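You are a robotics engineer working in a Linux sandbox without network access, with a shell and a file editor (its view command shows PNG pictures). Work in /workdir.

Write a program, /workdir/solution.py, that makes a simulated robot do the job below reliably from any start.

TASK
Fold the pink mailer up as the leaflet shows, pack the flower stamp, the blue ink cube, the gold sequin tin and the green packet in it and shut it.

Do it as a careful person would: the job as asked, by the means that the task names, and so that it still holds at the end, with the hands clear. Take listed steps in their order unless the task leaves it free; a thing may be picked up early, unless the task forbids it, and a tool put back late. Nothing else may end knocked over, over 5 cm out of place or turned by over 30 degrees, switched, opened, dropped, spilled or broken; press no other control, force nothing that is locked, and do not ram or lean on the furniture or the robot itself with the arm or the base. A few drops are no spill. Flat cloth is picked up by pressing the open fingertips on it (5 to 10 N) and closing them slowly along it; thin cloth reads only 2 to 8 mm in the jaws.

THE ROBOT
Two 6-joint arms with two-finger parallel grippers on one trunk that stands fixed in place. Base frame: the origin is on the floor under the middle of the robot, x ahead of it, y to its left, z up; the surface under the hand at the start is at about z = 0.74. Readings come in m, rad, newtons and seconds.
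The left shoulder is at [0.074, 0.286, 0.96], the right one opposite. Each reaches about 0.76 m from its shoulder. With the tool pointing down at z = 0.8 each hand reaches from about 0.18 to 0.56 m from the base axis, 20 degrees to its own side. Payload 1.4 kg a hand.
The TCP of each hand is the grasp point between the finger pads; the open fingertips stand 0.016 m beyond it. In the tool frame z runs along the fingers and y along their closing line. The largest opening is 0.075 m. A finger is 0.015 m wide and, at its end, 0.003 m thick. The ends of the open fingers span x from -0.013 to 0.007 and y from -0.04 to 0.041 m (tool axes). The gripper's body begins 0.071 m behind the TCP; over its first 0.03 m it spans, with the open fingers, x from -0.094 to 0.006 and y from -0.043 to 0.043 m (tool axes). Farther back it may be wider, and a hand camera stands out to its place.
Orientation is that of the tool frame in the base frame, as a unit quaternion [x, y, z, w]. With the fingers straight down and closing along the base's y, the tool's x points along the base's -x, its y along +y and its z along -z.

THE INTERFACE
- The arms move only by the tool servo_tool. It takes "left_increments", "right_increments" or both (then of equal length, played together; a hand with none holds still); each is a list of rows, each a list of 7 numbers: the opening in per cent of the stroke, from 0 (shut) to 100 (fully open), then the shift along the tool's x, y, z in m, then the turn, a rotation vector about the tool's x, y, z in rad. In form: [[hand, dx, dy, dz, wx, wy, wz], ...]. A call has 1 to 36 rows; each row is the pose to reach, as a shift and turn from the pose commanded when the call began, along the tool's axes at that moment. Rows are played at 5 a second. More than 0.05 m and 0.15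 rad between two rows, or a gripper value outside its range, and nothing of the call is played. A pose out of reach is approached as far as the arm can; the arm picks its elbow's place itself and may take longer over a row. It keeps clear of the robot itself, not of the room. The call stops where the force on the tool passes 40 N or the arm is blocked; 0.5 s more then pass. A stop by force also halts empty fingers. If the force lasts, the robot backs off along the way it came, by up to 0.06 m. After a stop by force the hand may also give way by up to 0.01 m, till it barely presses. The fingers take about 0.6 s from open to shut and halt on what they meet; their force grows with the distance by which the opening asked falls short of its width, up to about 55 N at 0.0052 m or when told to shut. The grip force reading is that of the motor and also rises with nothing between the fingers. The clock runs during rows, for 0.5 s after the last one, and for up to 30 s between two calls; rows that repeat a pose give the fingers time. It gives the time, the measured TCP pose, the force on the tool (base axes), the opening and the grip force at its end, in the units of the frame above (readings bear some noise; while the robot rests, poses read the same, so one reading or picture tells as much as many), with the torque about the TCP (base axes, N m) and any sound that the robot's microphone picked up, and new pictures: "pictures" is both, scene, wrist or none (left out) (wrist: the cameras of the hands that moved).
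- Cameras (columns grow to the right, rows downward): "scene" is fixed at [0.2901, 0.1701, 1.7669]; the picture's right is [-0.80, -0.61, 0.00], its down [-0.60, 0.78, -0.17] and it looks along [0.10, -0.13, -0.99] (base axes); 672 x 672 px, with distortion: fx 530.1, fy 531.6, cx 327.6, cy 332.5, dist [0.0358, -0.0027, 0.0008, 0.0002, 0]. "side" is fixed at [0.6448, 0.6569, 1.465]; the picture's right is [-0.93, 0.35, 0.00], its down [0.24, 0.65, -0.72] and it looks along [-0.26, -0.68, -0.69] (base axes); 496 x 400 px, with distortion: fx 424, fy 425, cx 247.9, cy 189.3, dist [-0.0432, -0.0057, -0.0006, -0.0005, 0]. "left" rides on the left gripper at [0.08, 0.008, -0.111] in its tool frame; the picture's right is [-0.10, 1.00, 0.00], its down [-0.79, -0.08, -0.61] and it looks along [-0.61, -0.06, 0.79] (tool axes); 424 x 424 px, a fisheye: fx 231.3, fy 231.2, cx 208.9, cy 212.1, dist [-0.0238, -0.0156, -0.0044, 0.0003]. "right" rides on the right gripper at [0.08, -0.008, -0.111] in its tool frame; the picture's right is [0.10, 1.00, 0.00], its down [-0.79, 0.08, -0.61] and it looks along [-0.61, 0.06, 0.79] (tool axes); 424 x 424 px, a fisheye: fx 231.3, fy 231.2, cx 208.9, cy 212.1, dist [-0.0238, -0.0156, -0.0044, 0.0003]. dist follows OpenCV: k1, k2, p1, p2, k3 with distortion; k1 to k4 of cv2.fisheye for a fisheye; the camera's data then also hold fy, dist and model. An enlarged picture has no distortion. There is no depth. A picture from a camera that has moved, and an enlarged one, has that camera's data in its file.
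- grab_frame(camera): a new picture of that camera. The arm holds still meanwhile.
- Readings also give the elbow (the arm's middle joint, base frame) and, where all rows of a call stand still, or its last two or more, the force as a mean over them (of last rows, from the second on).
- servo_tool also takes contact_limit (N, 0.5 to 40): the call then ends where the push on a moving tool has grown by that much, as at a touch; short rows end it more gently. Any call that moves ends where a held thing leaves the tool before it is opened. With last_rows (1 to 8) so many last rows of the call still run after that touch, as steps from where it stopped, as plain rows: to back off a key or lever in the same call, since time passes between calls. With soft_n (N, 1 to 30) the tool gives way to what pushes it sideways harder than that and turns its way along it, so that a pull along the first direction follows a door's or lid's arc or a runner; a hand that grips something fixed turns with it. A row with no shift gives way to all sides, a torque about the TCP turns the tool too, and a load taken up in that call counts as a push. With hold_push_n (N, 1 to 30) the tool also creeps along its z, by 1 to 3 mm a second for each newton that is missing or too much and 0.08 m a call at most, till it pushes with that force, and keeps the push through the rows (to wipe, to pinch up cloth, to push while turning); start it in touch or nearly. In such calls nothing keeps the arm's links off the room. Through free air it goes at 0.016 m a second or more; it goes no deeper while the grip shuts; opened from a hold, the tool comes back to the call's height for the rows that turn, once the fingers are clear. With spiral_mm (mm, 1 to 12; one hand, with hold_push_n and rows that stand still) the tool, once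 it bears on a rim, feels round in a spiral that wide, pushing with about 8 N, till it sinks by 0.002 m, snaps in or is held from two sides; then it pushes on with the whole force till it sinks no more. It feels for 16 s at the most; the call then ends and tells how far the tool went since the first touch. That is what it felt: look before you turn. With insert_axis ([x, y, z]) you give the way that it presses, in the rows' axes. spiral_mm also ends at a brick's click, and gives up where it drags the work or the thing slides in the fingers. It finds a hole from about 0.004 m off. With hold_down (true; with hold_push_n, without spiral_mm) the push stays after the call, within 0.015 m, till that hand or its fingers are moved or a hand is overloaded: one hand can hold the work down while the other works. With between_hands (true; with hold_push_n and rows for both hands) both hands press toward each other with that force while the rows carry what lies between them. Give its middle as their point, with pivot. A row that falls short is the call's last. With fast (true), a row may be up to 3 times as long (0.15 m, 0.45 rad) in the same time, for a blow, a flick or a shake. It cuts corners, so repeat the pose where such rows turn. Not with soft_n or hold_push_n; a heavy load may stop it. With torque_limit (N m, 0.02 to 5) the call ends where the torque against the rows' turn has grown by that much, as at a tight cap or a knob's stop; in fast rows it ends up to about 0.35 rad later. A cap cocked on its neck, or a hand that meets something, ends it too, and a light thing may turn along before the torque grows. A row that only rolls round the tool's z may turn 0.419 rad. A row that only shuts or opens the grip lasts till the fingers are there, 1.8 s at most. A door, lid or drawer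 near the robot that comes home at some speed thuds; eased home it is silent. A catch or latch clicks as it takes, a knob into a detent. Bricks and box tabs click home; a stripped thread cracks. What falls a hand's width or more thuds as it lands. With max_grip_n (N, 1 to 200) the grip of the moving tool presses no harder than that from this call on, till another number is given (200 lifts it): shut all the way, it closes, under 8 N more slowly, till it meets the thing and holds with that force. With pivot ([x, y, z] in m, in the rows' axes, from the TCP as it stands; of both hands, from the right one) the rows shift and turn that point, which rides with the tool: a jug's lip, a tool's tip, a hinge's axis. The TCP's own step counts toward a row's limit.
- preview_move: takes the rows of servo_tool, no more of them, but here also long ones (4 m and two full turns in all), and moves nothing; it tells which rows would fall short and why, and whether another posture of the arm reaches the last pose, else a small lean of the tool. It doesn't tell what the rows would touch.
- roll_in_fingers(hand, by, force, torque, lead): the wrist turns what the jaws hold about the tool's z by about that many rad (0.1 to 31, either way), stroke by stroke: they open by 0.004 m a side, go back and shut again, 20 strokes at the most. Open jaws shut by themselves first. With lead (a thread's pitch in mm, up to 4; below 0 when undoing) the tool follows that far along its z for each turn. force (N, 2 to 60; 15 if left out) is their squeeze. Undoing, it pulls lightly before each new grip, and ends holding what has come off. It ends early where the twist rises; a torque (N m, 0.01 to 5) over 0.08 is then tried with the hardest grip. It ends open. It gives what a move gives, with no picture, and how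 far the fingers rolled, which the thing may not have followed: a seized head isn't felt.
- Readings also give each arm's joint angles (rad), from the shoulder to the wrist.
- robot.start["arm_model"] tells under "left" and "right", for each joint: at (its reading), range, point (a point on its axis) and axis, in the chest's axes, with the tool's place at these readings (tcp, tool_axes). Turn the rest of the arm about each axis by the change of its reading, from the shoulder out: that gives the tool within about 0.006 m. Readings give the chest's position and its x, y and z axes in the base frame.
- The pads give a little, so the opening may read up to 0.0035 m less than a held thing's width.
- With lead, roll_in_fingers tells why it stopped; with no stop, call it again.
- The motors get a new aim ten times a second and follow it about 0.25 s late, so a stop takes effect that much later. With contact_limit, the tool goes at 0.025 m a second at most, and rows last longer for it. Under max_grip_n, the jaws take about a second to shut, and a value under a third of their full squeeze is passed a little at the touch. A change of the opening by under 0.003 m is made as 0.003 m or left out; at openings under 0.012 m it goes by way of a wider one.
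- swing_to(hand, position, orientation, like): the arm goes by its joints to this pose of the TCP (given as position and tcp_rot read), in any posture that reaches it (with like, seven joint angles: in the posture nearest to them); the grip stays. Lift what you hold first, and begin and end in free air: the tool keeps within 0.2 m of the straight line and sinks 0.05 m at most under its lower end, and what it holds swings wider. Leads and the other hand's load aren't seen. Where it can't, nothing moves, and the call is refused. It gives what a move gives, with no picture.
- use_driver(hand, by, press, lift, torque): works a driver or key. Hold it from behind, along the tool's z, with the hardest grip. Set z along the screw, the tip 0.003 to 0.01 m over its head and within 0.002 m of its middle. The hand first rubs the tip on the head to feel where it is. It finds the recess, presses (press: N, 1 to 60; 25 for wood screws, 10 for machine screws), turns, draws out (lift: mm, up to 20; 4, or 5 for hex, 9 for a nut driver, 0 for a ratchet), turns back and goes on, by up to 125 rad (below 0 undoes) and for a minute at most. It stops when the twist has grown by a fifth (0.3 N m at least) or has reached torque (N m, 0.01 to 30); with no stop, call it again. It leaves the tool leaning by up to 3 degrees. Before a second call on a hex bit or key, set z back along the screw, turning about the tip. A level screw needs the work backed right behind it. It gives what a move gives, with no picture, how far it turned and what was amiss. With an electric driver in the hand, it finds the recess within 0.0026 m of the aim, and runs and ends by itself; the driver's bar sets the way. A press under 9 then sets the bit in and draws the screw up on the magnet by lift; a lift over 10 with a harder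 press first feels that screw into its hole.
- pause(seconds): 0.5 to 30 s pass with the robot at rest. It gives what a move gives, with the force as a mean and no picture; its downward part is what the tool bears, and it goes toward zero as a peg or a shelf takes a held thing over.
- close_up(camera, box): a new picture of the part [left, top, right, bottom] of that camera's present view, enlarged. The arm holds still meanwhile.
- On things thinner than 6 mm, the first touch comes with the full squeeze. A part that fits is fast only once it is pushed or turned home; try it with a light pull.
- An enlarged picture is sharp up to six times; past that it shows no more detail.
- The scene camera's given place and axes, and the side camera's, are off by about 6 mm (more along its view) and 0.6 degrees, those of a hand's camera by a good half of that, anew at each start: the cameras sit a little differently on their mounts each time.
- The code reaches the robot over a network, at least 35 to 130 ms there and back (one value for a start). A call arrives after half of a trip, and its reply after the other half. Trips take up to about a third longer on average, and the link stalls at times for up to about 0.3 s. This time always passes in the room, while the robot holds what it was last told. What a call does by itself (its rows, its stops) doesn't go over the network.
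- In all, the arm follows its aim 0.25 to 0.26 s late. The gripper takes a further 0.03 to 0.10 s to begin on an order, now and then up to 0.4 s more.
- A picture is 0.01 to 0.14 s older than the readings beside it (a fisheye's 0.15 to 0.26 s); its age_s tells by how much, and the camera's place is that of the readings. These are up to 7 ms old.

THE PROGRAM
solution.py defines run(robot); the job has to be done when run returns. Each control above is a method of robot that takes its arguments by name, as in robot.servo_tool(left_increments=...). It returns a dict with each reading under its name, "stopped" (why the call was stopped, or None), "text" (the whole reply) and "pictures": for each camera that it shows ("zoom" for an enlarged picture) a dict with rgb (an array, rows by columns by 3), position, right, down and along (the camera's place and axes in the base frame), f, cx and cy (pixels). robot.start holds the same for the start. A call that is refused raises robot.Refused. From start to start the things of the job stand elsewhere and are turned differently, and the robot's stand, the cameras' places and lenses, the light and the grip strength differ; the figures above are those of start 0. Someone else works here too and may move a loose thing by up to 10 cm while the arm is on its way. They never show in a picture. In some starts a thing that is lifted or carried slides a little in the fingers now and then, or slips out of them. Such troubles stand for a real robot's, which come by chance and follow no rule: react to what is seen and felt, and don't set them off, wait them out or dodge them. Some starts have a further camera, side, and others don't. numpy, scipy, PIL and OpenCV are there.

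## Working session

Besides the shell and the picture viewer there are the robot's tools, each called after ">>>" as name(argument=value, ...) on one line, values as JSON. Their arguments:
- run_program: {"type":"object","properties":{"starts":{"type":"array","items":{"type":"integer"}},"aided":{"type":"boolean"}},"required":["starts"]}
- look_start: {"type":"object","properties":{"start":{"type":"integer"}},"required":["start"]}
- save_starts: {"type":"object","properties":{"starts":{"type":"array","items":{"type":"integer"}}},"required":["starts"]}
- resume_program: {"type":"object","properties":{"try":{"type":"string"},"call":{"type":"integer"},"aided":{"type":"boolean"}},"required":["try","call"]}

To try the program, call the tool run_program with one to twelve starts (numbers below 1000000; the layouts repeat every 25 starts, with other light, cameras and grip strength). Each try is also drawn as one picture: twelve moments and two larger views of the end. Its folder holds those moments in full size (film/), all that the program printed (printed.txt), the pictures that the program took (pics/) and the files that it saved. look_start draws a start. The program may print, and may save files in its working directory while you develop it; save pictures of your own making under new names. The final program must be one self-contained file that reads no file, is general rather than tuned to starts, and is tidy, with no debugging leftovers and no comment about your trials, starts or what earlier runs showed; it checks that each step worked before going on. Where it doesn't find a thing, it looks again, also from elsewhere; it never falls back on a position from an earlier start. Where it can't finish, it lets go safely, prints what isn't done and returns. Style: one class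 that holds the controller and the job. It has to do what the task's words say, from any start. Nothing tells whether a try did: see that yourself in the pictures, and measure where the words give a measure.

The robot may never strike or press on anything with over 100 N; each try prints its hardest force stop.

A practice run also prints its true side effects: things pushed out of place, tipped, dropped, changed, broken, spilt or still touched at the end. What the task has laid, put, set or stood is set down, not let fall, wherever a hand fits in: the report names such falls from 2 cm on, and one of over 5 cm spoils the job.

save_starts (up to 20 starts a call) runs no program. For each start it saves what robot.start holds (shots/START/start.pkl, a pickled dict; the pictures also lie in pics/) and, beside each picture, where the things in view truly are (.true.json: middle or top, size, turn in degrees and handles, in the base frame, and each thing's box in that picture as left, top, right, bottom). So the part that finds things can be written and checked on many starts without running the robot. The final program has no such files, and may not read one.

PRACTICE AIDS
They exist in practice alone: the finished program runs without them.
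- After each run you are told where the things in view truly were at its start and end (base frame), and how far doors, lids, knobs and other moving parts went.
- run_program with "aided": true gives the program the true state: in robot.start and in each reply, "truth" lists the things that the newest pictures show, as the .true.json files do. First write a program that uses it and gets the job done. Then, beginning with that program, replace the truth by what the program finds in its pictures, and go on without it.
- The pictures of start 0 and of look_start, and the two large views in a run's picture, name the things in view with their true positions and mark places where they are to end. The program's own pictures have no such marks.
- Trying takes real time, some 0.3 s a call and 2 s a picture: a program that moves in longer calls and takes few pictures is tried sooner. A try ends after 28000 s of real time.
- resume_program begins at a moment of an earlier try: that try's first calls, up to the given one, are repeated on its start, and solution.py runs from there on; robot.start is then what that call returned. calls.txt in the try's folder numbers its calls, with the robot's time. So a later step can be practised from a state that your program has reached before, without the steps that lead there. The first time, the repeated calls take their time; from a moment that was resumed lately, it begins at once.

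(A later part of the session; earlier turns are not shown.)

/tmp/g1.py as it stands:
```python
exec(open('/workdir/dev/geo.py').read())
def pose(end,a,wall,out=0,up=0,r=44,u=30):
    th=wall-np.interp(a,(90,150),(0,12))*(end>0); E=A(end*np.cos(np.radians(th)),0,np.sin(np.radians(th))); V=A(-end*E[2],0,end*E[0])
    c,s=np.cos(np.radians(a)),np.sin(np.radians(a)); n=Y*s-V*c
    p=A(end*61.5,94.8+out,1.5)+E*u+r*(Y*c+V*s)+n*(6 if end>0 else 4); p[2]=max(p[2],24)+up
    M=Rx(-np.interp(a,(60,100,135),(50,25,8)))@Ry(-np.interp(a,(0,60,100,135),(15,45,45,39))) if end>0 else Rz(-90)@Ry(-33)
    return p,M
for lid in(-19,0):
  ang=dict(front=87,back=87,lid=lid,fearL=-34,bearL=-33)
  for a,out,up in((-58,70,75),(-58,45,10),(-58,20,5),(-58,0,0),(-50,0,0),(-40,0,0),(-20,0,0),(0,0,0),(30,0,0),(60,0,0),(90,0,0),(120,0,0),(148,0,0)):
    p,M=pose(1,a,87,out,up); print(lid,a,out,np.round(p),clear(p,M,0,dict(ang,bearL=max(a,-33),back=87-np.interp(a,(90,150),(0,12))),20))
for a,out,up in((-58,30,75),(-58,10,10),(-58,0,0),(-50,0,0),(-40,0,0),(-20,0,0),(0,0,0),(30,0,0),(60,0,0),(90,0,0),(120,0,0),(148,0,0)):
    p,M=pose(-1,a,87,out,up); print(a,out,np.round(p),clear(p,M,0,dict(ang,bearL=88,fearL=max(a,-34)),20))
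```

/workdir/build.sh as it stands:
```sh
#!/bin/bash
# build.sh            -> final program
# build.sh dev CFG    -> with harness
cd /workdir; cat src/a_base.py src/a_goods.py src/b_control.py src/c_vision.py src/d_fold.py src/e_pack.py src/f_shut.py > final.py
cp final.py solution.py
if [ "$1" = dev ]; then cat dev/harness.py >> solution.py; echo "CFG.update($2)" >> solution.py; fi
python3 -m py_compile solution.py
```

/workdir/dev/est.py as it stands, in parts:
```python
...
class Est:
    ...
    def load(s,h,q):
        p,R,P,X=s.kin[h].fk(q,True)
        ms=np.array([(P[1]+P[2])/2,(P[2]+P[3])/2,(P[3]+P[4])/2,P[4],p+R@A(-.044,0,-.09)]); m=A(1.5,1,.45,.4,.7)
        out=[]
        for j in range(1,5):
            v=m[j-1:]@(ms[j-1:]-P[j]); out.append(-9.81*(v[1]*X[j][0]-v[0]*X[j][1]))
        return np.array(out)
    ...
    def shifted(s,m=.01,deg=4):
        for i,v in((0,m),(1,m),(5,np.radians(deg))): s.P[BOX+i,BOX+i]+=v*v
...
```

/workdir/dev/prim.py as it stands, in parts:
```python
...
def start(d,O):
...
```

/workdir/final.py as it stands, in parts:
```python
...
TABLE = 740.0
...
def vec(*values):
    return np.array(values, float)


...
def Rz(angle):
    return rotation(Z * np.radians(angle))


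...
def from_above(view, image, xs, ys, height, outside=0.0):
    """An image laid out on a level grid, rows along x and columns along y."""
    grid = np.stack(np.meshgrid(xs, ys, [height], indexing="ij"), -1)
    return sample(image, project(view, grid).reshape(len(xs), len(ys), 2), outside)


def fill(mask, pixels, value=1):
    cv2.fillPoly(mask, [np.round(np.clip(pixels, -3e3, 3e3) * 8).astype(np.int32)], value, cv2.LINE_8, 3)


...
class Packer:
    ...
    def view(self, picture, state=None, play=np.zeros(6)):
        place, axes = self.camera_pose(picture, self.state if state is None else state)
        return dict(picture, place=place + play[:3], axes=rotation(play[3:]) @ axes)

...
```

```bash
cd /workdir; cat src/e_pack.py src/f_shut.py dev/harness.py; cat dev/g0.py dev/g1.py dev/g2.py; ls shots/0 shots/0/pics; cat shots/0/pics/000_scene.true.json | head -60
```

```text
    # -------------------------------------------------------------- packing

    def pack(self, name):
        pass

    # ------------------------------------------------------------ the lid

    def stand_on_side(self, hand):
        self.use(hand, HEEL)
        self.go(hand, at((-5, 125, 110), Rz(-90) @ Ry(-55), 60))
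        self.bear_on(hand, vec(-5, 94.5, 66), Rz(-90) @ Ry(-55), 60, 16)

    def lid_grip(self, lid, gap=None, away=0.0, radius=104.0):
        turn = Ry(-lid) @ Rz(-90) @ Ry(-55)
        return at(on_panel("lid", vec(124.7 + radius, 42, 1.5), back=90, lid=lid) + away * turn[:, 2], turn, gap)

    def hold_lid(self, hand):
        lid = self.angle("lid")
        self.use(hand, TIP)
        self.go(hand, self.lid_grip(lid, 60, 100, 134), self.lid_grip(lid, 60, 60, 112), self.lid_grip(lid))
        self.pinch(hand, [at(gap=20)], 40, 0.8, 6)

    def fold_wing(self, hand):
        """Pushes a wing in and far round while the other hand holds the lid."""
        holder, lid = OTHER[hand], 6.0

        def behind(angle, force=0.0, out=0.0):
            turn, shift = panel_pose("left_wing", back=90, lid=lid, left_wing=angle)
            return at(turn @ vec(198.7, 127.4, -2.5) + shift + out * Y,
                      Ry(-lid - np.interp(angle, (60, 150), (0, 22))) @ Rz(-90) @ Ry(-55), 0, force * turn[:, 2])

        self.stand_on_side(hand)
        self.hold_lid(holder)
        self.go(holder, *(self.lid_grip(angle) for angle in (0, 12, 22, 12, lid)))
        self.rise(hand)
        self.use(hand, TIP)
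        self.go(hand, behind(-25, out=70), behind(-25))
        self.go(hand, *(behind(a, 1) for a in sweep(-10, 90, 15)), *(behind(a, 1.5) for a in sweep(102, 160, 12)), step=15, dwell=1)
        self.wait(5)
        self.go(hand, *(behind(a) for a in sweep(143, 75, 17)), behind(75, out=70))
        self.go(holder, self.lid_grip(0))
        self.release(holder, 100)
        self.rest(*HANDS)
        self.assume_angles({"lid": -2, f"{hand}_wing": 89})
        self.look(lid=(-24, 16), **{f"{hand}_wing": (0, 104)})
        if self.angle(f"{hand}_wing") < 75:
            raise RuntimeError(f"the {hand} wing is not in")

    def bend_tuck(self):
        """Bends the tuck flap over by its corner."""
        def grip(tuck, gap=None, away=0.0, lid=None):
            lid = np.interp(tuck, (0, 60), (0, -10)) if lid is None else lid
            turn = Ry(-lid - tuck) @ Rz(-90) @ Ry(-52)
            return at(on_panel("tuck", vec(275.8, 52, 1.5), back=90.5, lid=lid, tuck=tuck) + away * turn[:, 2], turn, gap)

        tuck, lid = self.angle("tuck"), self.angle("lid")
        self.use("left", TIP)
        self.go("left", grip(tuck, 50, 90, lid), grip(tuck, 50, 0, lid))
        self.pinch("left", [at(gap=20)], 40, 0.8, 6)
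        self.go("left", *map(grip, sweep(tuck, 96, 10)), dwell=1)
        self.go("left", *map(grip, sweep(86, 44, 11)))
        self.go("left", grip(44, 20), dwell=2, grip=200)
        self.go("left", grip(44, 20, 70))
        self.assume_angles({"lid": -6, "tuck": 44})

    def close_lid(self):
        """Steers the tuck flap over with one finger, pinches it in across the lid's edge and presses the lid down."""
        lid, tuck = self.angle("lid"), self.angle("tuck")

        def on_tuck(lid, tuck, radius, above=0.0):
            return on_panel("tuck", vec(243.8 + radius, -5, -above), back=90.5, lid=lid, tuck=tuck)

        def on_lid(lid, above=0.0):
            return on_panel("lid", vec(208.8, -5, -above), back=90.5, lid=lid)

        def span(near, far, push):
            across = far - near
            return at((near + far) / 2, Ry(-bearing(across[::2])) @ Rz(-90) @ Ry(-35), np.linalg.norm(across), push)

        def resistance(lid, bent):
            """The force at the finger that the two creases take."""
            square = 2.6 * min(bent - tuck + 18, 0.45 * bent + 25) / 42
            along = (2.8 * (0.45 * lid + 25) - square * (42 + 119 * np.cos(np.radians(bent)))) / (119 * np.sin(np.radians(bent)))
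            return Ry(-90 - lid - bent) @ vec(along, 0, square)

        def steering(lid, bent, above=0.0, share=0.8):
            near, slope = on_tuck(lid, bent, 42, above), np.interp(lid + bent, (40, 75, 100, 132), (0, -14, -14, 2))
            return span(near, near + Ry(-slope) @ X * np.interp(bent, (65, 98), (75, 62)), share * resistance(lid, bent))

        def pinching(lid, push=NONE):
            return span(on_tuck(lid, 126, 33), on_lid(lid), 1.2 * Ry(-90 - lid) @ Z + push)

        def pressing(lid, force, above=0.0):
            return span(on_lid(lid, above) - Ry(-8) @ X * 66, on_lid(lid, above), -force * Z)

        self.use("left", HEEL)
        self.go("left", steering(lid, tuck, 45, 0), steering(lid, tuck, 4, 0))
        stops = [(lid, tuck), (20, tuck + 5), (33, 64), (35, 82), (34, 98)]
        self.go("left", *(steering(*angles) for a, b in zip(stops, stops[1:]) for angles in np.linspace(a, b, 5)[1:]), step=10)
        self.go("left", span(on_tuck(34, 103, 41), on_lid(34), 0.6 * resistance(34, 100)), step=4, dwell=1)
        self.go("left", pinching(36, X - Z), step=4, dwell=2)
        self.go("left", *map(pinching, sweep(40, 70, 4)), step=6, dwell=1)
        self.go("left", pressing(72, 1), step=6, swing=3.5, dwell=1)
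        for lid in (80, 86, 90, 92, 94, 96, 98):
            self.go("left", pressing(lid, 2), step=5, dwell=1)
            if lid > 88 and self.borne("left") > 10:
                break
        self.withdraw("right", 40)
        self.rest("right")
        self.wait(8)
        self.go("left", pressing(88, 0), pressing(82, 0), pressing(82, 0, 70), step=10)
        self.rest("left")

    def shut(self):
        self.stand_on_side("right")
        if self.angle("tuck") < 30:
            self.bend_tuck()
        self.look(lid=(-24, 60), tuck=(12, 80))
        if self.angle("tuck") < 30:
            raise RuntimeError("the tuck flap does not stay bent")
        self.close_lid()
        self.assume_angles({"lid": 91, "tuck": 89})
        self.look(lid=(32, 92))
        if self.angle("lid") < 85:
            raise RuntimeError("the lid does not stay shut")

    # ------------------------------------------------------------- the job

    def steps(self):
        return [("finding the blank", self.survey),
                ("laying the blank out", self.lay_out),
                ("the back wall", self.fold_back),
                ("the front wall", self.fold_front),
                ("the left ears", self.fold_ears, "left"),
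                ("the right ears", self.fold_ears, "right"),
                ("the right wall", self.fold_side, "right"),
                ("the left wall", self.fold_side, "left"),
                ("bringing the box near", self.bring_near),
                *((f"packing the {name}", self.pack, name) for name in GOODS),
                ("the right wing", self.fold_wing, "right"),
                ("the left wing", self.fold_wing, "left"),
                ("shutting the lid", self.shut)]

    def attempt(self, title, step, *arguments):
        """Does a step; after trouble it lets go, looks again and tries anew."""
        for number in range(3):
            try:
                if number and self.places:
                    self.look()
                step(*arguments)
                return True
            except RuntimeError as trouble:
                print(f"Trouble with {title}: {trouble}.")
                self.let_go()
        return False

    def run(self):
        steps = self.steps()
        for number, step in enumerate(steps):
            if not self.attempt(*step):
                print("Not done: " + ", ".join(title for title, *_ in steps[number:]) + ".")
                return
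        print("The mailer is folded, packed and shut.")


def run(robot):
    Packer(robot).run()

# ======================= dev harness
import pickle, os, time, traceback, sys
CFG=dict(resume=None,stop=None,cheat=False,retry=True,trace=False,dump=True)
np.set_printoptions(precision=1, suppress=True, linewidth=170)
TRUE={'front':'front wall','back':'back wall','lid':'lid','tuck':'tuck flap'}
for _h in HANDS: TRUE.update({f'{_h}_front_ear':f'{_h} front ear',f'{_h}_back_ear':f'{_h} back ear',f'{_h}_outer':f'{_h} outer wall',f'{_h}_top':f'{_h} wall top',f'{_h}_inner':f'{_h} inner wall',f'{_h}_wing':f'{_h} lid wing'})
def short(n): return ''.join(w[0] for w in n.split('_')).upper() if '_' in n else n
class Done(BaseException): pass
class Dev(Packer):
    def __init__(s,robot):
        s.n=0; s.truth={}; s.shots=[]; s.nlook=0
        if CFG['resume']:
            run_,k=CFG['resume']; s.__dict__.update(pickle.load(open(f'/workdir/runs/{run_}/state_{k}.pkl','rb'))); s.robot=robot; s.shots=[]
            s.reading.update(robot.start)
        else: Packer.__init__(s,robot); s.index=0
        s.note(robot.start); s.log=open('log.txt','w',buffering=1); s.t0=time.time()
    def say(s,*a,loud=False):
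        print(*a,file=s.log)
        if loud: print(*a)
    def note(s,r):
        for t in r.get('truth') or []: s.truth[t['name']]=dict(t,n=s.n)
    def call(s,name,**kw):
        if CFG['trace'] and name=='servo_tool' and s.index in CFG['trace']: kw['pictures']='both'
        try: r=Packer.call(s,name,**kw)
        finally: s.n+=1
        s.note(r)
        if r.get('stopped'): s.say('   STOP',s.n,r['stopped'][:120])
        if CFG.get('text') and name=='servo_tool': s.say('   TEXT',r['text'][:400].replace('\n',' | '))
        if r.get('heard'): s.say('   heard',s.n,r['heard'])
        return r
    def travel(s,ways,**kw):
        try: Packer.travel(s,ways,**kw)
        finally:
            f=sys._getframe(1)
            while f.f_code.co_name in('go','together'): f=f.f_back
            o,B=s.box_pose()
            for h in ways:
                p,R=s.spot(h); a,Ra=s.aim(h)
                s.say(f'#{s.n} t={s.reading["t"]} {f.f_code.co_name} {h[0]} tip={(p-o)@B} err={(p-a)@B} rot={np.degrees(np.linalg.norm(rotvec(R@Ra.T))):.1f} F={np.array(s.reading[h+"_contact_force"])@B} gap={s.gap(h):.1f} q={np.round(np.degrees(s.read_joints(h))).astype(int)}')
            if CFG['trace'] and s.index in CFG['trace']: s.say('      true',' '.join(f'{short(n)}={a:.0f}' for n,a in s.true_angles(1).items() if abs(a)>2),s.true_box())
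    def true_angles(s,age=4):
        return {n:s.truth['pink mailer '+k]['now'] for n,k in TRUE.items() if s.truth.get('pink mailer '+k,{'n':-99})['n']>s.n-age}
    def true_box(s):
        m=s.truth.get('pink mailer'); return None if not m else vec(1000*m['centre'][0],1000*m['centre'][1],wrapped(m['yaw']+90),m['tilt'])
    def picture(s,*a,**k):
        p=Packer.picture(s,*a,**k); s.shots=s.shots[-2:]+[p]; return p
    def fit(s,pictures,reaches):
        r=Packer.fit(s,pictures,reaches); s.share=r[2]; return r
    def look(s,**loose):
        before=s.state.copy(),s.covariance.copy(); t0=time.time(); s.share=-1
        try: Packer.look(s,**loose)
        finally:
            t=s.true_angles(); tb=s.true_box()
            s.say(f'  look{s.nlook} #{s.n} share={s.share:.2f} box={s.box_place()}',f'd={s.box_place()-tb[:3]} tilt={tb[3]}' if tb is not None else '',
                ' '.join(f'{short(n)}={s.angle(n):.0f}'+(f'/{t[n]:.0f}' if n in t else '') for n in HINGES if n in loose or abs(s.angle(n)-t.get(n,s.angle(n)))>5),loud=CFG.get('loud',True))
            s.say('     all',' '.join(f'{short(n)}={s.angle(n):.0f}'+(f'/{t[n]:.0f}' if n in t else '') for n in HINGES if abs(s.angle(n))>2 or abs(t.get(n,0))>2),f'{time.time()-t0:.1f}s')
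            if CFG['dump']:
                pickle.dump(dict(before=before,after=s.state.copy(),loose=loose,true=t,box=tb,chains=s.chains,step=s.index,pics=[{k:v for k,v in p.items() if k not in('colour','light','pink')} for p in s.shots]),open(f'look_{s.nlook:02d}.pkl','wb'))
            s.nlook+=1
            if CFG['cheat']: s.assume_angles(t,1)
    def let_go(s):
        s.say(traceback.format_exc()[-700:])
        if not CFG['retry']: raise Done
        Packer.let_go(s)
    def run(s):
        steps=s.steps()
        try:
            while s.index<len(steps):
                d={k:v for k,v in s.__dict__.items() if k not in('robot','log','shots')}; d['reading']={k:v for k,v in s.reading.items() if k not in('pictures','truth')}
                pickle.dump(d,open(f'state_{s.index}.pkl','wb'))
                s.say(f'== {s.index} {steps[s.index][0]} @{s.n} t={s.reading["t"]} real={time.time()-s.t0:.0f}',loud=True)
                if s.index==CFG['stop']: break
                if not s.attempt(*steps[s.index]): print('GAVE UP'); break
                if s.index==0: s.say('  ',{k:v.tolist() for k,v in s.places.items()},s.box_place(),s.true_box(),loud=True)
                s.index+=1
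        except Done: pass
def run(robot): Dev(robot).run()
exec(open('/workdir/final.py').read())
import pickle,json,glob
ims=[]
for k in (0,5,7,11,12,18,21,22):
    st=pickle.load(open(f'/workdir/shots/{k}/start.pkl','rb'))
    T={a['name']:a for f in glob.glob(f'/workdir/shots/{k}/**/*.true.json',recursive=True) for a in json.load(open(f))['things']}
    cam='right' if k in(0,21) else 'scene'
    p=st['pictures'][cam]; v=dict(p,place=1000*np.array(p['position']),axes=np.c_[p['right'],p['down'],p['along']])
    c=1000*np.array(T['blue ink cube']['centre'])/2+1000*np.array(T['gold sequin tin']['centre'])/2; yaw=T['gold sequin tin']['yaw']
    u,w=np.meshgrid(np.arange(-70,70,.5),np.arange(-170,170,.5),indexing='ij')
    P=np.stack([u,w,0*u],-1)@Rz(yaw).T+vec(c[0],c[1],766)
    ims.append(sample(p['rgb'],project(v,P).reshape(*u.shape,2),0)[...,::-1])
cv2.imwrite('/workdir/v/a.png',np.vstack([np.hstack(ims[i:i+2]) for i in range(0,8,2)]))
exec(open('/workdir/dev/dry2.py').read().split("if __name__")[0])
import json,glob
N=['flower stamp','blue ink cube','gold sequin tin','green packet']
def truth(k): return {a['name']:a for f in glob.glob(f'/workdir/shots/{k}/**/*.true.json',recursive=True) for a in json.load(open(f))['things']}
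if __name__=='__main__':
  d=Dry(); d.use('right',TIP)
  for k in range(25):
    T=truth(k); out=[]
    for n in N:
        if n not in T: out.append('?'); continue
        c=1000*np.array(T[n]['centre']); c[2]=752; res=[]
        yaws=T[n]['yaw']+90*np.arange(4) if 'tin' not in n else [bearing(c-vec(60,-300,0))]
        for y in yaws:
            for p in range(0,60,4):
                if d.reaches('right',c,Rz(y)@Ry(-p)@DOWN,5): res.append((p,int(wrapped(y)))); break
        out.append(f'({c[0]:.0f},{c[1]:.0f}) '+','.join(f'{p}@{y}' for p,y in sorted(res)[:2]))
    print(k,' | '.join(out))
exec(open('/workdir/dev/g1.py').read().split("if __name__=='__main__':\n  d=")[0])
np.set_printoptions(precision=2)
u,w=np.meshgrid(np.arange(-40,41.),np.arange(-40,41.),indexing='ij'); r=np.hypot(u,w); au,aw=abs(u),abs(w)
Zs={N[0]:{'flower':(r>4)&(r<9),'wood':(r>15)&(au<21)&(aw<14)},N[1]:{'blue':(au<14)&(aw<14)},N[2]:{'gold':(r>19.5)&(r<22),'label':r<14},N[3]:{'green':(au<26)&(aw<17)&((au>24)|(aw>15)),'label2':(au<19)&(aw<11),'board':(au>36)&(aw<10)}}
D=collections.defaultdict(list)
for k in range(25):
    st=pickle.load(open(f'/workdir/shots/{k}/start.pkl','rb')); T=truth(k)
    p=st['pictures']['scene']; v=dict(p,place=1000*np.array(p['position']),axes=np.c_[p['right'],p['down'],p['along']])
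    sc={a['name']:a for f in glob.glob(f'/workdir/shots/{k}/**/*scene.true.json',recursive=True) for a in json.load(open(f))['things']}
    L=np.log(p['rgb'].astype(np.float32)+8)
    for n in N:
        if n not in sc: continue
        c=1000*np.array(sc[n]['centre']); b=sc[n]['box']; off=vec(b[0]+b[2],b[1]+b[3])/2-project(v,c)[0]
        P=np.stack([u,w,0*u],-1)@Rz(sc[n]['yaw']).T+vec(c[0],c[1],766)
        I=sample(L,project(v,P).reshape(*u.shape,2)+off,0)
        for z,m in Zs[n].items():
            q=np.median(I[m],0); D[z].append((q[0]-q[1],q[2]-q[1],q.mean()-I.mean()))
for z,a in D.items(): print(z,len(a),*np.percentile(a,[10,50,90],axis=0).T)
print(b,off)
shots/0:
pics
start.pkl

shots/0/pics:
000_left.json
000_left.png
000_left.true.json
000_right.json
000_right.png
000_right.true.json
000_scene.json
000_scene.png
000_scene.true.json
000_side.json
000_side.png
000_side.true.json
{"time_s": 0.0, "things": [{"name": "pink mailer", "centre": [0.308, 0.145, 0.741], "size": [0.196, 0.123, 0.003], "yaw": -109.0, "tilt": 0, "foot_top_z": [0.74, 0.743], "box": [272, 359, 375, 464]}, {"name": "flower stamp", "centre": [0.435, -0.31, 0.757], "size": [0.05, 0.036, 0.017], "yaw": 41.0, "tilt": 0, "foot_top_z": [0.749, 0.766]}, {"name": "pink mailer inside", "top": [0.312, 0.144, 0.743], "size": [0.152, 0.096], "yaw": -109.0}, {"name": "blue ink cube", "centre": [0.393, -0.25, 0.757], "size": [0.036, 0.036, 0.017], "yaw": 27.0, "tilt": 0, "foot_top_z": [0.749, 0.766], "box": [405, 216, 425, 234]}, {"name": "gold sequin tin", "centre": [0.35, -0.189, 0.757], "size": [0.046, 0.046, 0.017], "yaw": 35.0, "tilt": 0, "foot_top_z": [0.749, 0.766], "box": [404, 246, 427, 271]}, {"name": "green packet", "centre": [0.308, -0.13, 0.757], "size": [0.054, 0.036, 0.016], "yaw": 39.0, "tilt":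 0, "foot_top_z": [0.749, 0.765], "box": [400, 285, 431, 304]}, {"name": "swap goods board", "centre": [0.372, -0.22, 0.744], "size": [0.11, 0.3, 0.009], "yaw": 35.0, "tilt": 0, "foot_top_z": [0.74, 0.749], "box": [388, 173, 442, 316]}, {"name": "pink mailer right outer wall", "centre": [0.265, 0.023, 0.741], "moves": "turns", "axis": [-0.94, 0.33, 0.0], "pivot": [0.276, 0.052, 0.741], "now": 0.0, "shut_open": [90.0, 0.0]}, {"name": "pink mailer right wall top", "centre": [0.254, -0.01, 0.741], "moves": "turns", "axis": [-0.94, 0.33, 0.0], "pivot": [0.255, -0.007, 0.741], "now": 0.0, "shut_open": [90.0, 0.0]}, {"name": "pink mailer right front ear", "centre": [0.181, 0.06, 0.741], "handles": [[0.178, 0.038, 0.741]], "moves": "turns", "axis": [-0.94, 0.33, 0.0], "pivot": [0.188, 0.087, 0.741], "now": -0.0, "shut_open": [90.0, 0.0]}, {"name": "pink mailer right inner wall", "centre": [0.242, -0.043, 0.741], "handles": [[0.235, -0.065, 0.741]], "moves": "turns", "axis": [-0.94, 0.33, 0.0], "pivot": [0.253, -0.013, 0.741], "now": 0.0, "shut_open": [90.0, 0.0], "box": [426, 341, 444, 377]}, {"name": "pink mailer right back ear", "centre": [0.354, -0.001, 0.741], "handles": [[0.343, -0.02, 0.741]], "moves": "turns", "axis": [-0.94, 0.33, 0.0], "pivot": [0.365, 0.025, 0.741], "now": 0.0, "shut_open": [90.0, 0.0]}, {"name": "pink mailer front wall", "centre": [0.22, 0.176, 0.741], "moves": "turns", "axis": [0.33, 0.94, 0.0], "pivot": [0.25, 0.166, 0.741], "now": 0.0, "shut_open": [90.0, 0.0], "box": [308, 416, 383, 491]}, {"name": "pink mailer back wall", "centre": [0.396, 0.115, 0.741], "moves": "turns", "axis": [-0.33, -0.94, 0.0], "pivot": [0.366, 0.125, 0.741], "now": -0.0, "shut_open": [90.0, 0.0], "box": [255, 327, 345, 407]}, {"name": "pink mailer right lid wing", "centre":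 [0.447, -0.02, 0.741], "handles": [[0.451, -0.046, 0.741]], "moves": "turns", "axis": [-0.94, 0.33, 0.0], "pivot": [0.452, 0.003, 0.741], "now": 0.0, "shut_open": [90.0, 0.0], "box": [303, 276, 341, 328]}, {"name": "pink mailer lid", "centre": [0.482, 0.084, 0.741], "moves": "turns", "axis": [-0.33, -0.94, 0.0], "pivot": [0.426, 0.104, 0.741], "now": -0.0, "shut_open": [90.0, 0.0], "box": [227, 281, 333, 378]}]}
```

```bash
cd /workdir; sed -i "s/if n not in sc: continue/if 'box' not in sc.get(n,{}): continue/" dev/g2.py; python3 dev/g2.py; python3 dev/g0.py; python3 dev/g1.py; cat dev/dry2.py
```

```text
blue 25 [-0.24 -0.21 -0.14] [0.35 0.41 0.48] [-0.21 -0.16 -0.02]
gold 25 [0.22 0.25 0.27] [-0.67 -0.6  -0.53] [-0.26 -0.21 -0.01]
label 25 [0.07 0.1  0.13] [-0.2  -0.17 -0.13] [0.31 0.36 0.51]
green 25 [-0.32 -0.22 -0.1 ] [-0.68 -0.59 -0.47] [-0.36 -0.23 -0.17]
label2 25 [0.04 0.07 0.1 ] [-0.21 -0.18 -0.16] [0.24 0.3  0.39]
board 25 [0.14 0.18 0.21] [-0.37 -0.34 -0.28] [-0.06  0.03  0.1 ]
flower 23 [0.16 0.28 0.33] [-0.41 -0.32 -0.17] [-0.91 -0.84 -0.17]
wood 23 [0.13 0.19 0.22] [-0.4  -0.34 -0.18] [0.09 0.22 0.3 ]
[360, 173, 379, 202] [ 8.22 -5.65]
0 (435,-310) 0@-49,0@41 | (393,-250) 0@-63,0@27 | (350,-189) 0@20 | (308,-130) 0@-51,0@39
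1 (449,-343) 0@-112,0@-22 | (385,-309) 0@-36,0@54 | (320,-274) 0@5 | (255,-239) 0@-24,0@66
2 (366,-232) 0@-55,0@35 | (430,-197) 0@-69,0@21 | (495,-161) 0@17 | (559,-126) 0@123,12@33
3 (371,-163) 0@-94,0@-4 | (442,-176) 0@-18,0@72 | (515,-190) 0@13 | (587,-203) 16@-6,20@84
4 (313,-145) 0@-92,0@-2 | (385,-155) 0@-16,0@74 | (458,-165) 0@18 | (531,-175) 0@-94,0@86
5 (503,-335) 0@-82,0@8 | (502,-262) 0@-96,0@-6 | (500,-188) 0@14 | (498,-115) 0@-84,0@6
6 (378,-246) 0@-36,0@54 | (433,-294) 0@-50,0@40 | (488,-343) 0@-5 | (543,-392) 0@-128,0@52
7 (481,-457) 0@-84,0@6 | (480,-384) 0@-98,0@-8 | (480,-310) 0@-1 | (479,-237) 0@-86,0@4
8 (613,-247) 20@-15,36@75 | (545,-220) 0@61,4@-29 | (476,-193) 0@14 | (408,-166) 0@-17,0@73
9 (409,-306) 0@-50,0@40 | (469,-265) 0@-64,0@26 | (531,-223) 0@9 | (591,-183) 16@38,20@-52
10 (561,-329) 0@-85,0@95 | (563,-256) 0@-99,0@81 | (564,-182) 12@13 | (566,-109) 16@3,24@93
11 (663,39)  | (641,-31) 48@65,56@-25 | (620,-102) 28@19 | (598,-171) 20@-13,28@77
12 (395,-292) 0@-95,0@-5 | (467,-305) 0@-109,0@-19 | (540,-319) 0@-2 | (611,-332) 16@-7
13 (475,-234) 0@-86,0@4 | (402,-231) 0@-100,0@-10 | (328,-229) 0@14 | (255,-226) 0@-88,0@2
14 (564,-272) 0@-98,0@82 | (493,-255) 0@-112,0@-22 | (421,-237) 0@9 | (350,-220) 0@-100,0@-10
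15 (652,-231) 28@17 | (581,-245) 0@-87,8@93 | (508,-259) 0@5 | (436,-273) 0@-75,0@15
16 (539,-148) 4@-19,4@71 | (570,-82) 20@57,24@-33 | (602,-15) 32@27 | (633,51) 56@69
17 (643,-295) 24@1 | (571,-289) 0@-103,0@77 | (497,-283) 0@2 | (424,-277) 0@-91,0@-1
18 (485,-135) 0@-50,0@40 | (526,-195) 0@-64,0@26 | (568,-256) 8@4 | (609,-316) 20@-52,20@38
19 (436,-150) 0@-47,0@43 | (480,-209) 0@-61,0@29 | (525,-268) 0@3 | (569,-326) 8@-49,8@41
20 (416,-323) 0@-50,0@40 | (376,-262) 0@-64,0@26 | (335,-201) 0@19 | (294,-140) 0@-52,0@38
21 (259,-343) 0@-101,0@-11 | (280,-273) 0@-115,0@-25 | (302,-202) 0@22 | (323,-132) 0@-13,0@77
22 (436,-400) 0@-96,0@-6 | (451,-329) 0@-110,0@-20 | (466,-256) 0@6 | (481,-185) 0@-98,0@-8
23 (494,-229) 0@-76,0@14 | (422,-239) 0@-90,0@0 | (348,-249) 0@10 | (276,-259) 0@-78,0@12
24 (379,-304) 0@-47,0@43 | (437,-261) 0@-61,0@29 | (497,-217) 0@10 | (555,-173) 0@131,4@-49
import sys,pickle,collections
exec(open('/workdir/final.py').read())
np.set_printoptions(precision=1, suppress=True, linewidth=170)
class Fake:
    start=pickle.load(open('/workdir/shots/12/start.pkl','rb'))
class Dry(Packer):
    def __init__(s): Packer.__init__(s,Fake()); s.worst=collections.defaultdict(lambda:[0,999]); s.astray=set()
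    def play(s,poses,options): pass
    def call(s,*a,**k): return {}
    def read_joints(s,h): return s.joints.get(h,Packer.read_joints(s,h))
    def check_grip(s,*a): pass
    def borne(s,h): return 0 if sys._getframe(1).f_code.co_name!='bear_on' else 50
    def lock_side(s,h): Packer.lock_side(s,h); return True
    def look(s,**loose):
        f=sys._getframe(1).f_code.co_name
        if f=='raise_wing' and loose: s.assume_angles({'left_wing':20})
        if f=='crease_front': s.assume_angles({'front':32})
        if f=='fold_ears' and loose: s.assume_angles({'back':70})
    def commands(s,hand,rows):
        f=sys._getframe(1)
        while f.f_code.co_name in('go','together','travel','<dictcomp>','pinch','bear_on'): f=f.f_back
        key=f.f_code.co_name+':'+hand[0]; q=s.joints[hand]
        for tip,turn,gap,push in rows:
            q,short,askew=s.solve(hand,tip,turn,q); w=s.worst[key]; w[0]=max(w[0],askew if short<4 else 99); w[1]=min(w[1],(tip-190*turn[:,2])[0])
        return [(None,None,0)],q
    def report(s): return ' '.join(f'{k}={a:.0f}'+(f'/x{x:.0f}' if x<205 else '') for k,(a,x) in s.worst.items() if a>3 or x<205)
def trial(flat,fold,pack,first,last,start=None):
    d=Dry(); d.places=dict(flat=vec(*flat),fold=vec(*fold),pack=vec(*pack)); d.assume_place(vec(*(start or (flat if first<=2 else fold if first<=8 else pack))))
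    if first>2: d.assume_angles(dict(front=32,back=88,lid=-19))
    if first>8: d.assume_angles(dict(front=90,back=90))
    d.rest(*HANDS); d.worst.clear(); d.joints={h:d.solve(h,*d.aim(h),vec(0,.7,1.6,.9,1.57,0))[0] for h in HANDS}
    try:
        for t,f,*a in d.steps()[first:last]: f(*a)
    except RuntimeError as e: return 'ERR '+str(e)+' '+d.report()
    return d.report()
if __name__=='__main__':
    print('all',trial((380,120,8),(410,120,5),(405,60,8),2,99))
    for flat in[(320,120,8),(320,200,8),(320,120,28),(320,200,28),(350,160,20),(390,110,-4),(390,200,-4),(390,200,28),(390,110,28)]: print('flat',flat,trial(flat,(410,120,5),(405,60,8),2,3))
    for fold in[(395,110,-5),(395,110,15),(395,200,-5),(395,200,15),(420,110,-5),(420,110,15),(420,200,-5),(420,200,15),(410,160,5)]: print('fold',fold,trial((370,fold[1],8),fold,(405,60,8),2,9))
    for pack in[(405,60,8),(405,120,8),(390,60,8),(390,90,8)]: print('pack',pack,trial((370,120,8),(410,120,5),pack,9,99))
```

View /workdir/v/a.png

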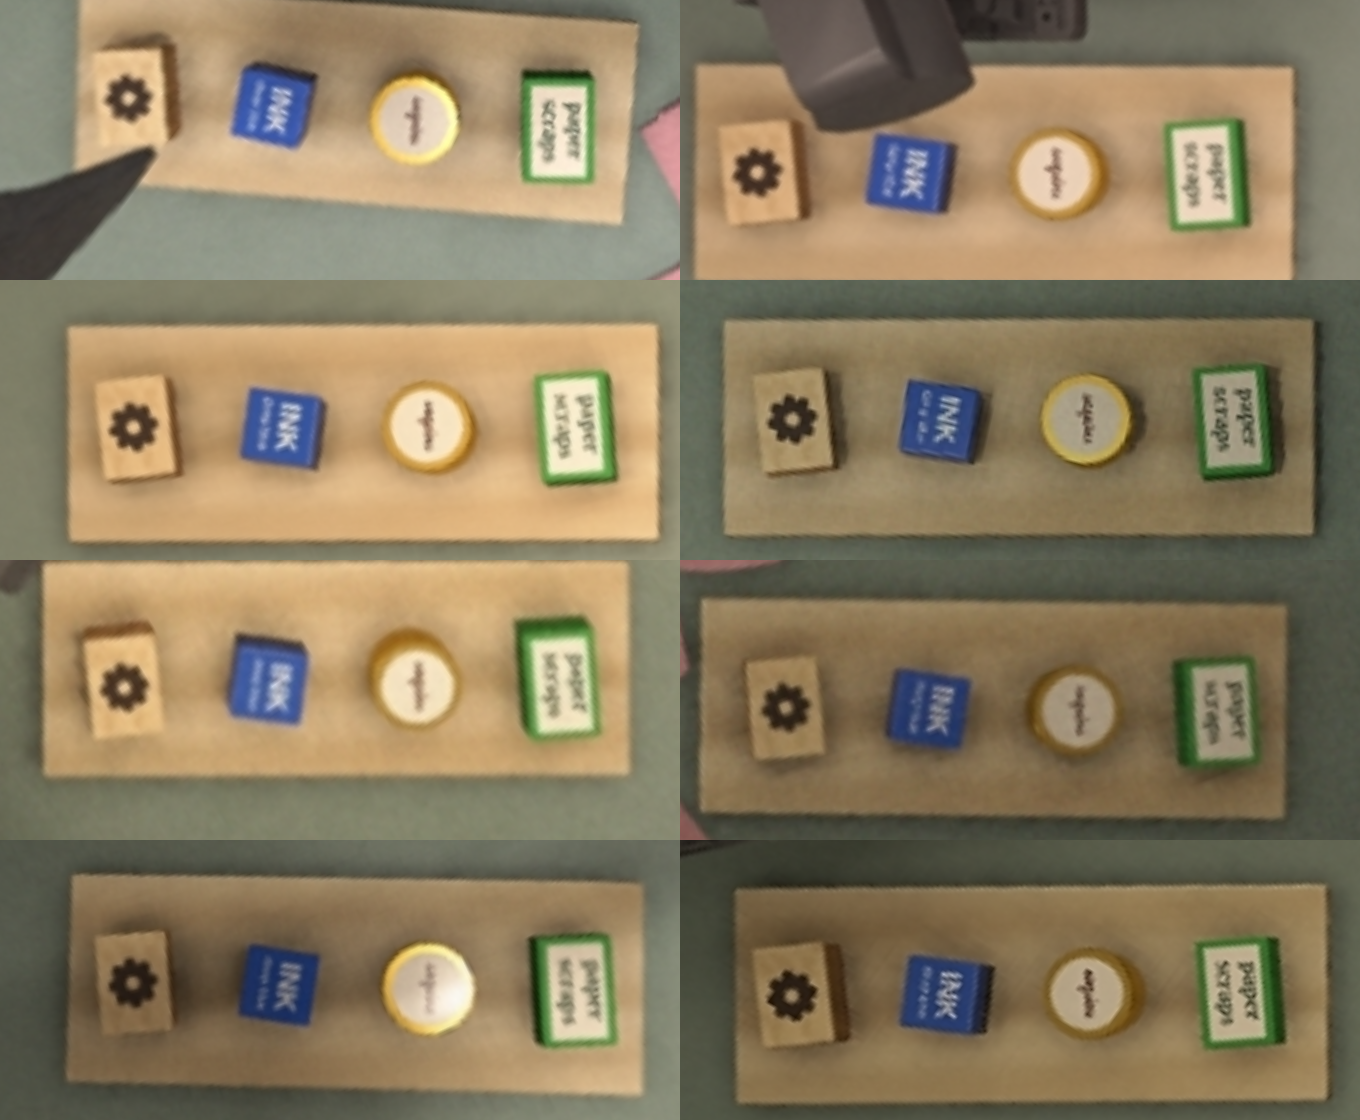

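View /workdir/v/lay0.png

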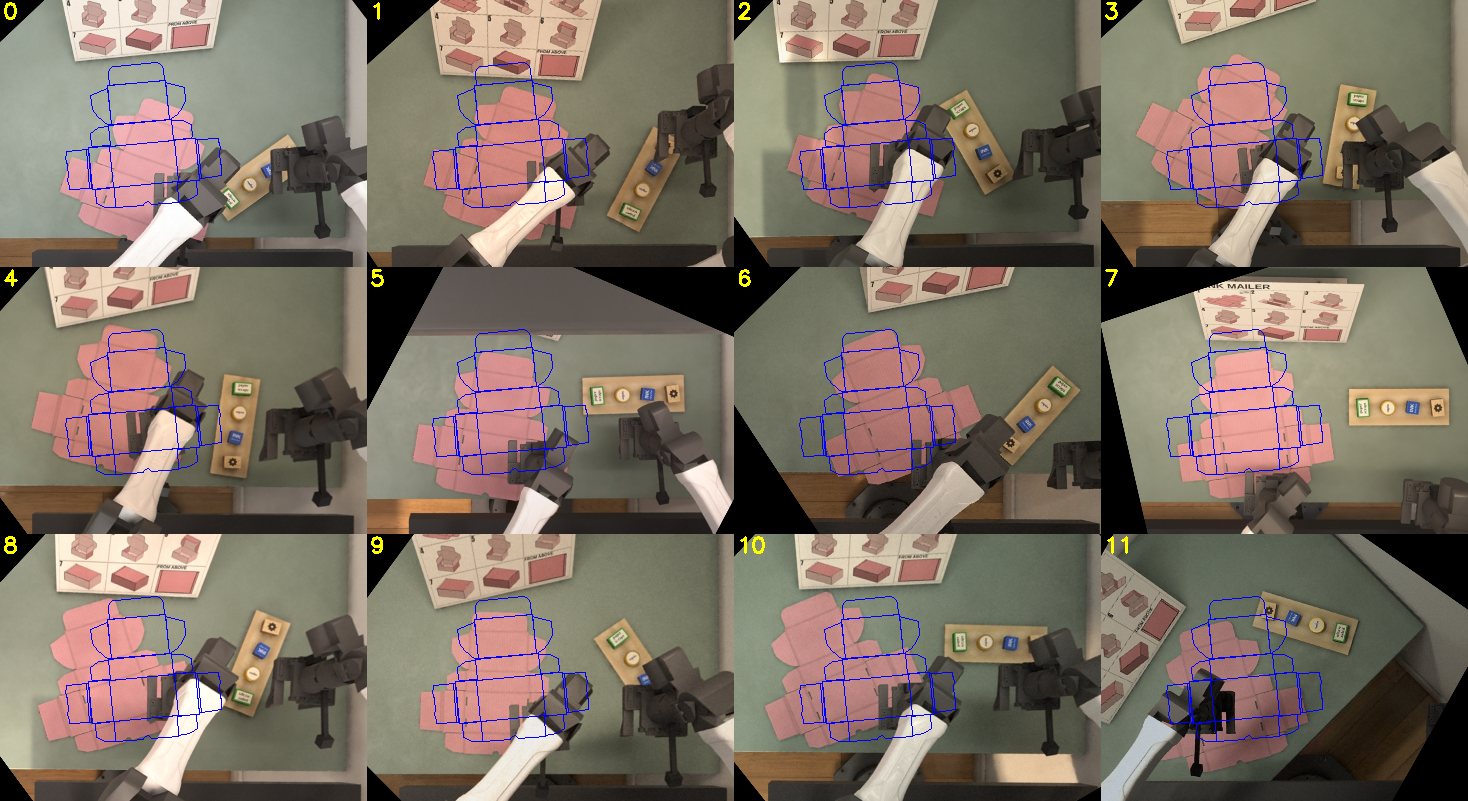

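View /workdir/v/lay1.png

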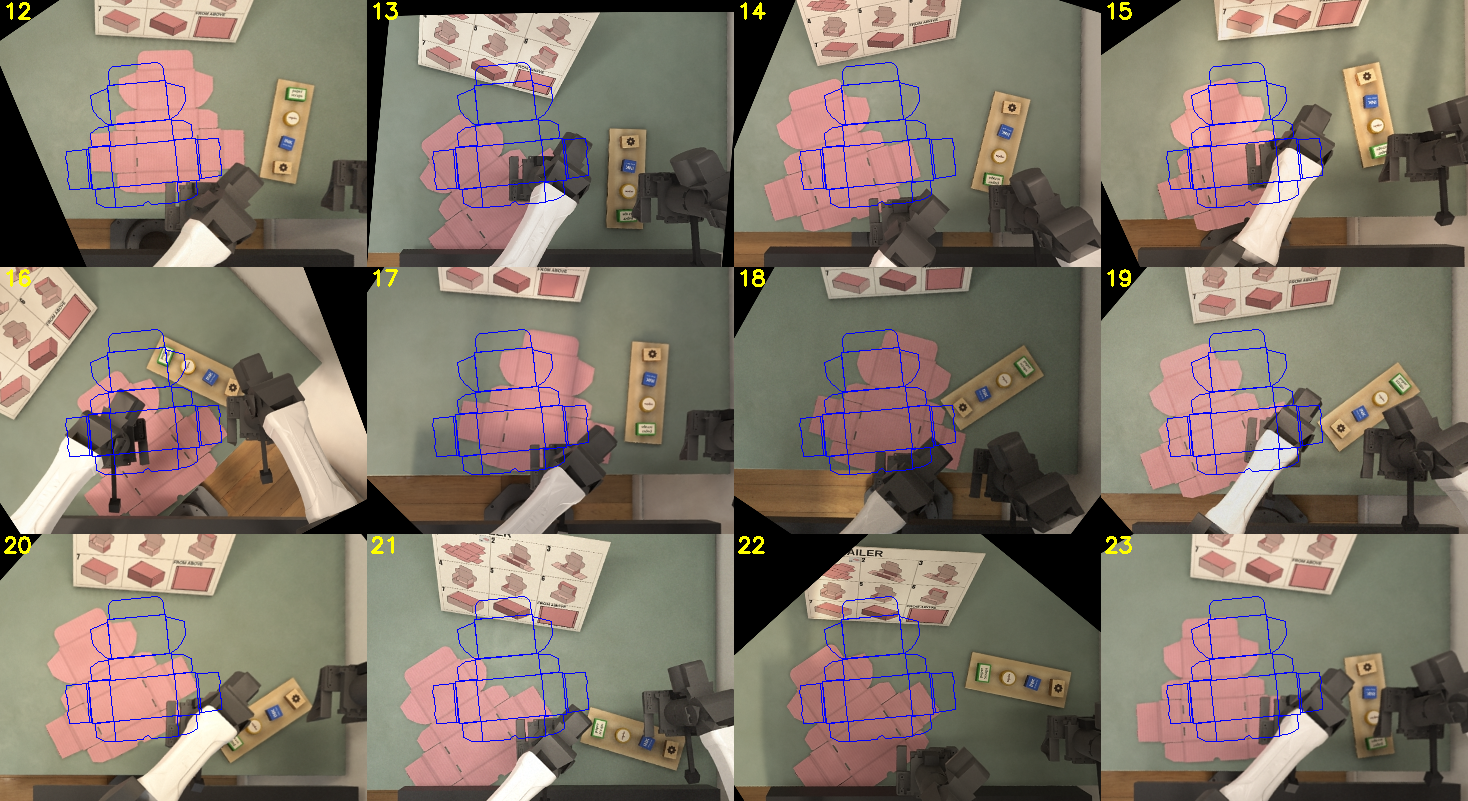

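```bash
cd /workdir; cat > src/a_goods.py <<'EOF'
# Colours are log(red / green), log(blue / green) and half the log of the lightness.
BLUE, GREEN, GOLD = (-0.22, 0.43, -0.15), (-0.3, -0.62, -0.15), (0.25, -0.62, -0.08)
WOOD, INK, LABEL = (0.2, -0.36, 0.09), (0.22, -0.28, -0.45), (0.08, -0.18, 0.16)
SUPPORTS = {9.0: (0.19, -0.34, 0.0), 0.0: (-0.08, -0.14, -0.15), 3.0: (0.42, 0.0, -0.1)}
GOODS_HEIGHT = 17.0


def oblong(length, width):
    return vec((1, 1, 0), (-1, 1, 0), (-1, -1, 0), (1, -1, 0)) * (length / 2, width / 2, 0)


def disc(width):
    return np.array([Rz(angle) @ X * width / 2 for angle in range(0, 360, 15)])


def good(size, row, column, *marks):
    """A thing to pack: its size, its slot in the box, and the shapes and colours of its body and print."""
    return SimpleNamespace(size=size, row=row, column=column, marks=marks, outline=marks[0][0])


GOODS = {
    "flower stamp": good((50, 36), 1, 1, (oblong(50, 36), WOOD), (disc(22), INK), (disc(6), WOOD)),
    "blue ink cube": good((36, 36), 1, -1, (oblong(36, 36), BLUE)),
    "gold sequin tin": good((46, 46), -1, 1, (disc(46), GOLD), (disc(35), LABEL)),
    "green packet": good((54, 36), -1, -1, (oblong(54, 36), GREEN), (oblong(45, 28), LABEL)),
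}


def tints(colour):
    red, green, blue = np.log(colour + 8).transpose(2, 0, 1)
    return np.dstack([red - green, blue - green, (red + green + blue) / 6])


def likeness(good, yaw, support, foot, pitch):
    """How a good looks on the level of its top, where its foot appears shifted."""
    half = int((np.hypot(*good.size) / 2 + 3) / pitch)
    image = np.full((6 * half + 3, 6 * half + 3, 3), SUPPORTS[support], np.float32)
    marks = [(shape @ Rz(yaw).T, colour) for shape, colour in good.marks]
    body, colour = marks[0]
    for shape, colour in [(np.vstack([body, body + foot]), np.subtract(colour, (0, 0, 0.2)))] + marks:
        pixels = shape[:, 1::-1] * 3 / pitch + 3 * half + 1
        fill(image, cv2.convexHull(pixels.astype(np.float32))[:, 0], tuple(colour))
    return cv2.resize(image, (2 * half + 1, 2 * half + 1), interpolation=cv2.INTER_AREA)


def match_good(view, good, support, middle, reach, pitch, yaws):
    """The place around middle where a good fits a view best, with the share of its looks that is seen there."""
    top = TABLE + support + GOODS_HEIGHT
    xs, ys = (middle[i] + np.arange(-reach - 36, reach + 37, pitch) for i in range(2))
    above = from_above(view, view["tints"], xs, ys, top)
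    foot = (view["place"] - middle) * (1, 1, 0) * GOODS_HEIGHT / (view["place"][2] - TABLE - support)
    found = []
    for yaw in yaws:
        model = likeness(good, yaw, support, foot * (reach < 200), pitch)
        even = np.ones(model.shape[:2], np.float32) / model[..., 0].size
        brighter = cv2.matchTemplate(above[..., 2].copy(), even, cv2.TM_CCORR) - model[..., 2].mean()
        misfit = cv2.matchTemplate(above, model, cv2.TM_SQDIFF) / even.size - brighter ** 2
        i, j = np.unravel_index(misfit.argmin(), misfit.shape)
        half = len(model) // 2
        found.append(SimpleNamespace(misfit=misfit[i, j], share=1 - misfit[i, j] / model.var((0, 1)).sum(), yaw=yaw,
                                     place=vec(xs[i + half], ys[j + half], TABLE + support)))
    return min(found, key=lambda one: one.misfit)


def locate(view, good, middle, reach):
    rough = {support: match_good(view, good, support, middle, reach, 3.0, range(0, 180, 30)) for support in SUPPORTS}
    support = min(rough, key=lambda support: rough[support].misfit)
    return match_good(view, good, support, rough[support].place, 14, 1.0, range(0, 180, 5))

EOF
./build.sh; cat > dev/g3.py <<'EOF'
exec(open('/workdir/final.py').read())
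import pickle,json,glob,time,sys
np.set_printoptions(precision=1,suppress=True)
R={n:[] for n in GOODS}; F={n:[] for n in GOODS}
t0=time.time()
for k in range(25):
    st=pickle.load(open(f'/workdir/shots/{k}/start.pkl','rb'))
    T={a['name']:a for f in glob.glob(f'/workdir/shots/{k}/**/*.true.json',recursive=True) for a in json.load(open(f))['things']}
    for cam in sys.argv[1:]:
        if cam not in st['pictures']: continue
        p=st['pictures'][cam]; v=dict(p,place=1000*np.array(p['position']),axes=np.c_[p['right'],p['down'],p['along']])
        v['tints']=tints(cv2.GaussianBlur(p['rgb'].astype(np.float32),(0,0),.7))
        sc={a['name']:a for f in glob.glob(f'/workdir/shots/{k}/**/*{cam}.true.json',recursive=True) for a in json.load(open(f))['things']}
        for n,g in GOODS.items():
            f=locate(v,g,vec(450,-80,0),480)
            if n not in T: continue
            d=f.place[:2]-1000*np.array(T[n]['centre'][:2]); per=90 if 'ink' in n else 180
            dy=(f.yaw-T[n]['yaw']+per/2)%per-per/2 if 'tin' not in n else 0
            ok=np.linalg.norm(d)<30
            (R if ok else F)[n].append(f'{f.share:.2f}'+(f'/{dy:.0f}' if ok and abs(dy)>6 else '')+('' if f.place[2]==749 or not ok else f'z{f.place[2]:.0f}')+('' if ('box' in sc.get(n,{}))==ok else '*')+f'({k})'*bool(ok and (f.share<.4 or abs(dy)>8) or not ok and f.share>.2))
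for n in GOODS: print(n,'\n  right',*sorted(R[n]),'\n  false',*sorted(F[n]))
print(time.time()-t0)
EOF
python3 dev/g3.py scene; python3 dev/g3.py right
```

```text
flower stamp 
  right -0.08(22) 0.05(20) 0.13(2) 0.14(4) 0.25(5) 0.27(21) 0.30(15) 0.30(8) 0.50 0.54 0.56 0.58 0.61 0.64 0.64 0.70 
  false -0.15* -0.22* -0.40* -0.91* -1.01* -1.10 -1.20* -1.24* -1.71
blue ink cube 
  right -0.36/-7z740(0) 0.32(24) 0.58 0.65 0.70 0.71 0.72 0.73 0.74 0.74 0.75 0.76 0.76 0.76 0.77 0.77 0.77 0.77 0.78 0.78 0.79 0.79 0.81 
  false -0.44* -0.57*
gold sequin tin 
  right -0.21(13) 0.40 0.40(0) 0.48 0.50 0.52 0.53 0.55 0.57 0.58 0.58 0.58 0.59 0.59 0.61 0.63 0.65 0.71 0.71 0.72 0.73 
  false -0.26* -0.36* -0.44* -0.46*
green packet 
  right 0.56 0.66 0.67 0.68 0.68 0.71 0.71 0.72 0.72 0.73 0.73 0.75 0.78 
  false -0.04* -0.05* -0.08* -0.09* -0.11* -0.11* -0.12* -0.15* -0.16* -0.16* -0.19* -0.25*
39.67335486412048
flower stamp 
  right -0.18(5) -0.41(1) -0.56(23) -0.81(8) 0.19(4) 0.21(20) 0.24(24) 0.26(19) 0.27(18) 0.44 0.44 0.47 0.52 0.54 0.58 
  false -0.31* -0.52* -0.72* -0.83* -0.88* -1.00* -1.08* -1.28* -1.46* 0.16*
blue ink cube 
  right 0.49 0.57 0.57/9(18) 0.60 0.69/9(8) 0.70 0.70/-7 0.71 0.72 0.72 0.72 0.74 0.75 0.75 0.75/8 0.77 0.81 
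  false -0.49* -0.52* -0.53* -0.54* -0.60* 0.21*(11) 0.50*(7) 0.74*(3)
gold sequin tin 
  right -0.03(20) -0.06(21) -1.00(14) 0.08(0) 0.36(5) 0.37(23) 0.42 0.44 0.52 0.56 0.64 
  false -0.01* -0.15* -0.21* -0.22* -0.25 -0.37* -0.41* -0.42* -0.46* -0.57* -0.60* -0.66* -0.82* 0.42*(7)
green packet 
  right 0.47 0.54 0.57 0.62 0.62 0.66 0.69 0.71 
  false -0.06* -0.07 -0.07* -0.07* -0.08 -0.08* -0.08* -0.09* -0.10* -0.11* -0.12* -0.13 -0.13* -0.18* -0.21* -0.22 0.44*(7)
40.35065221786499
```

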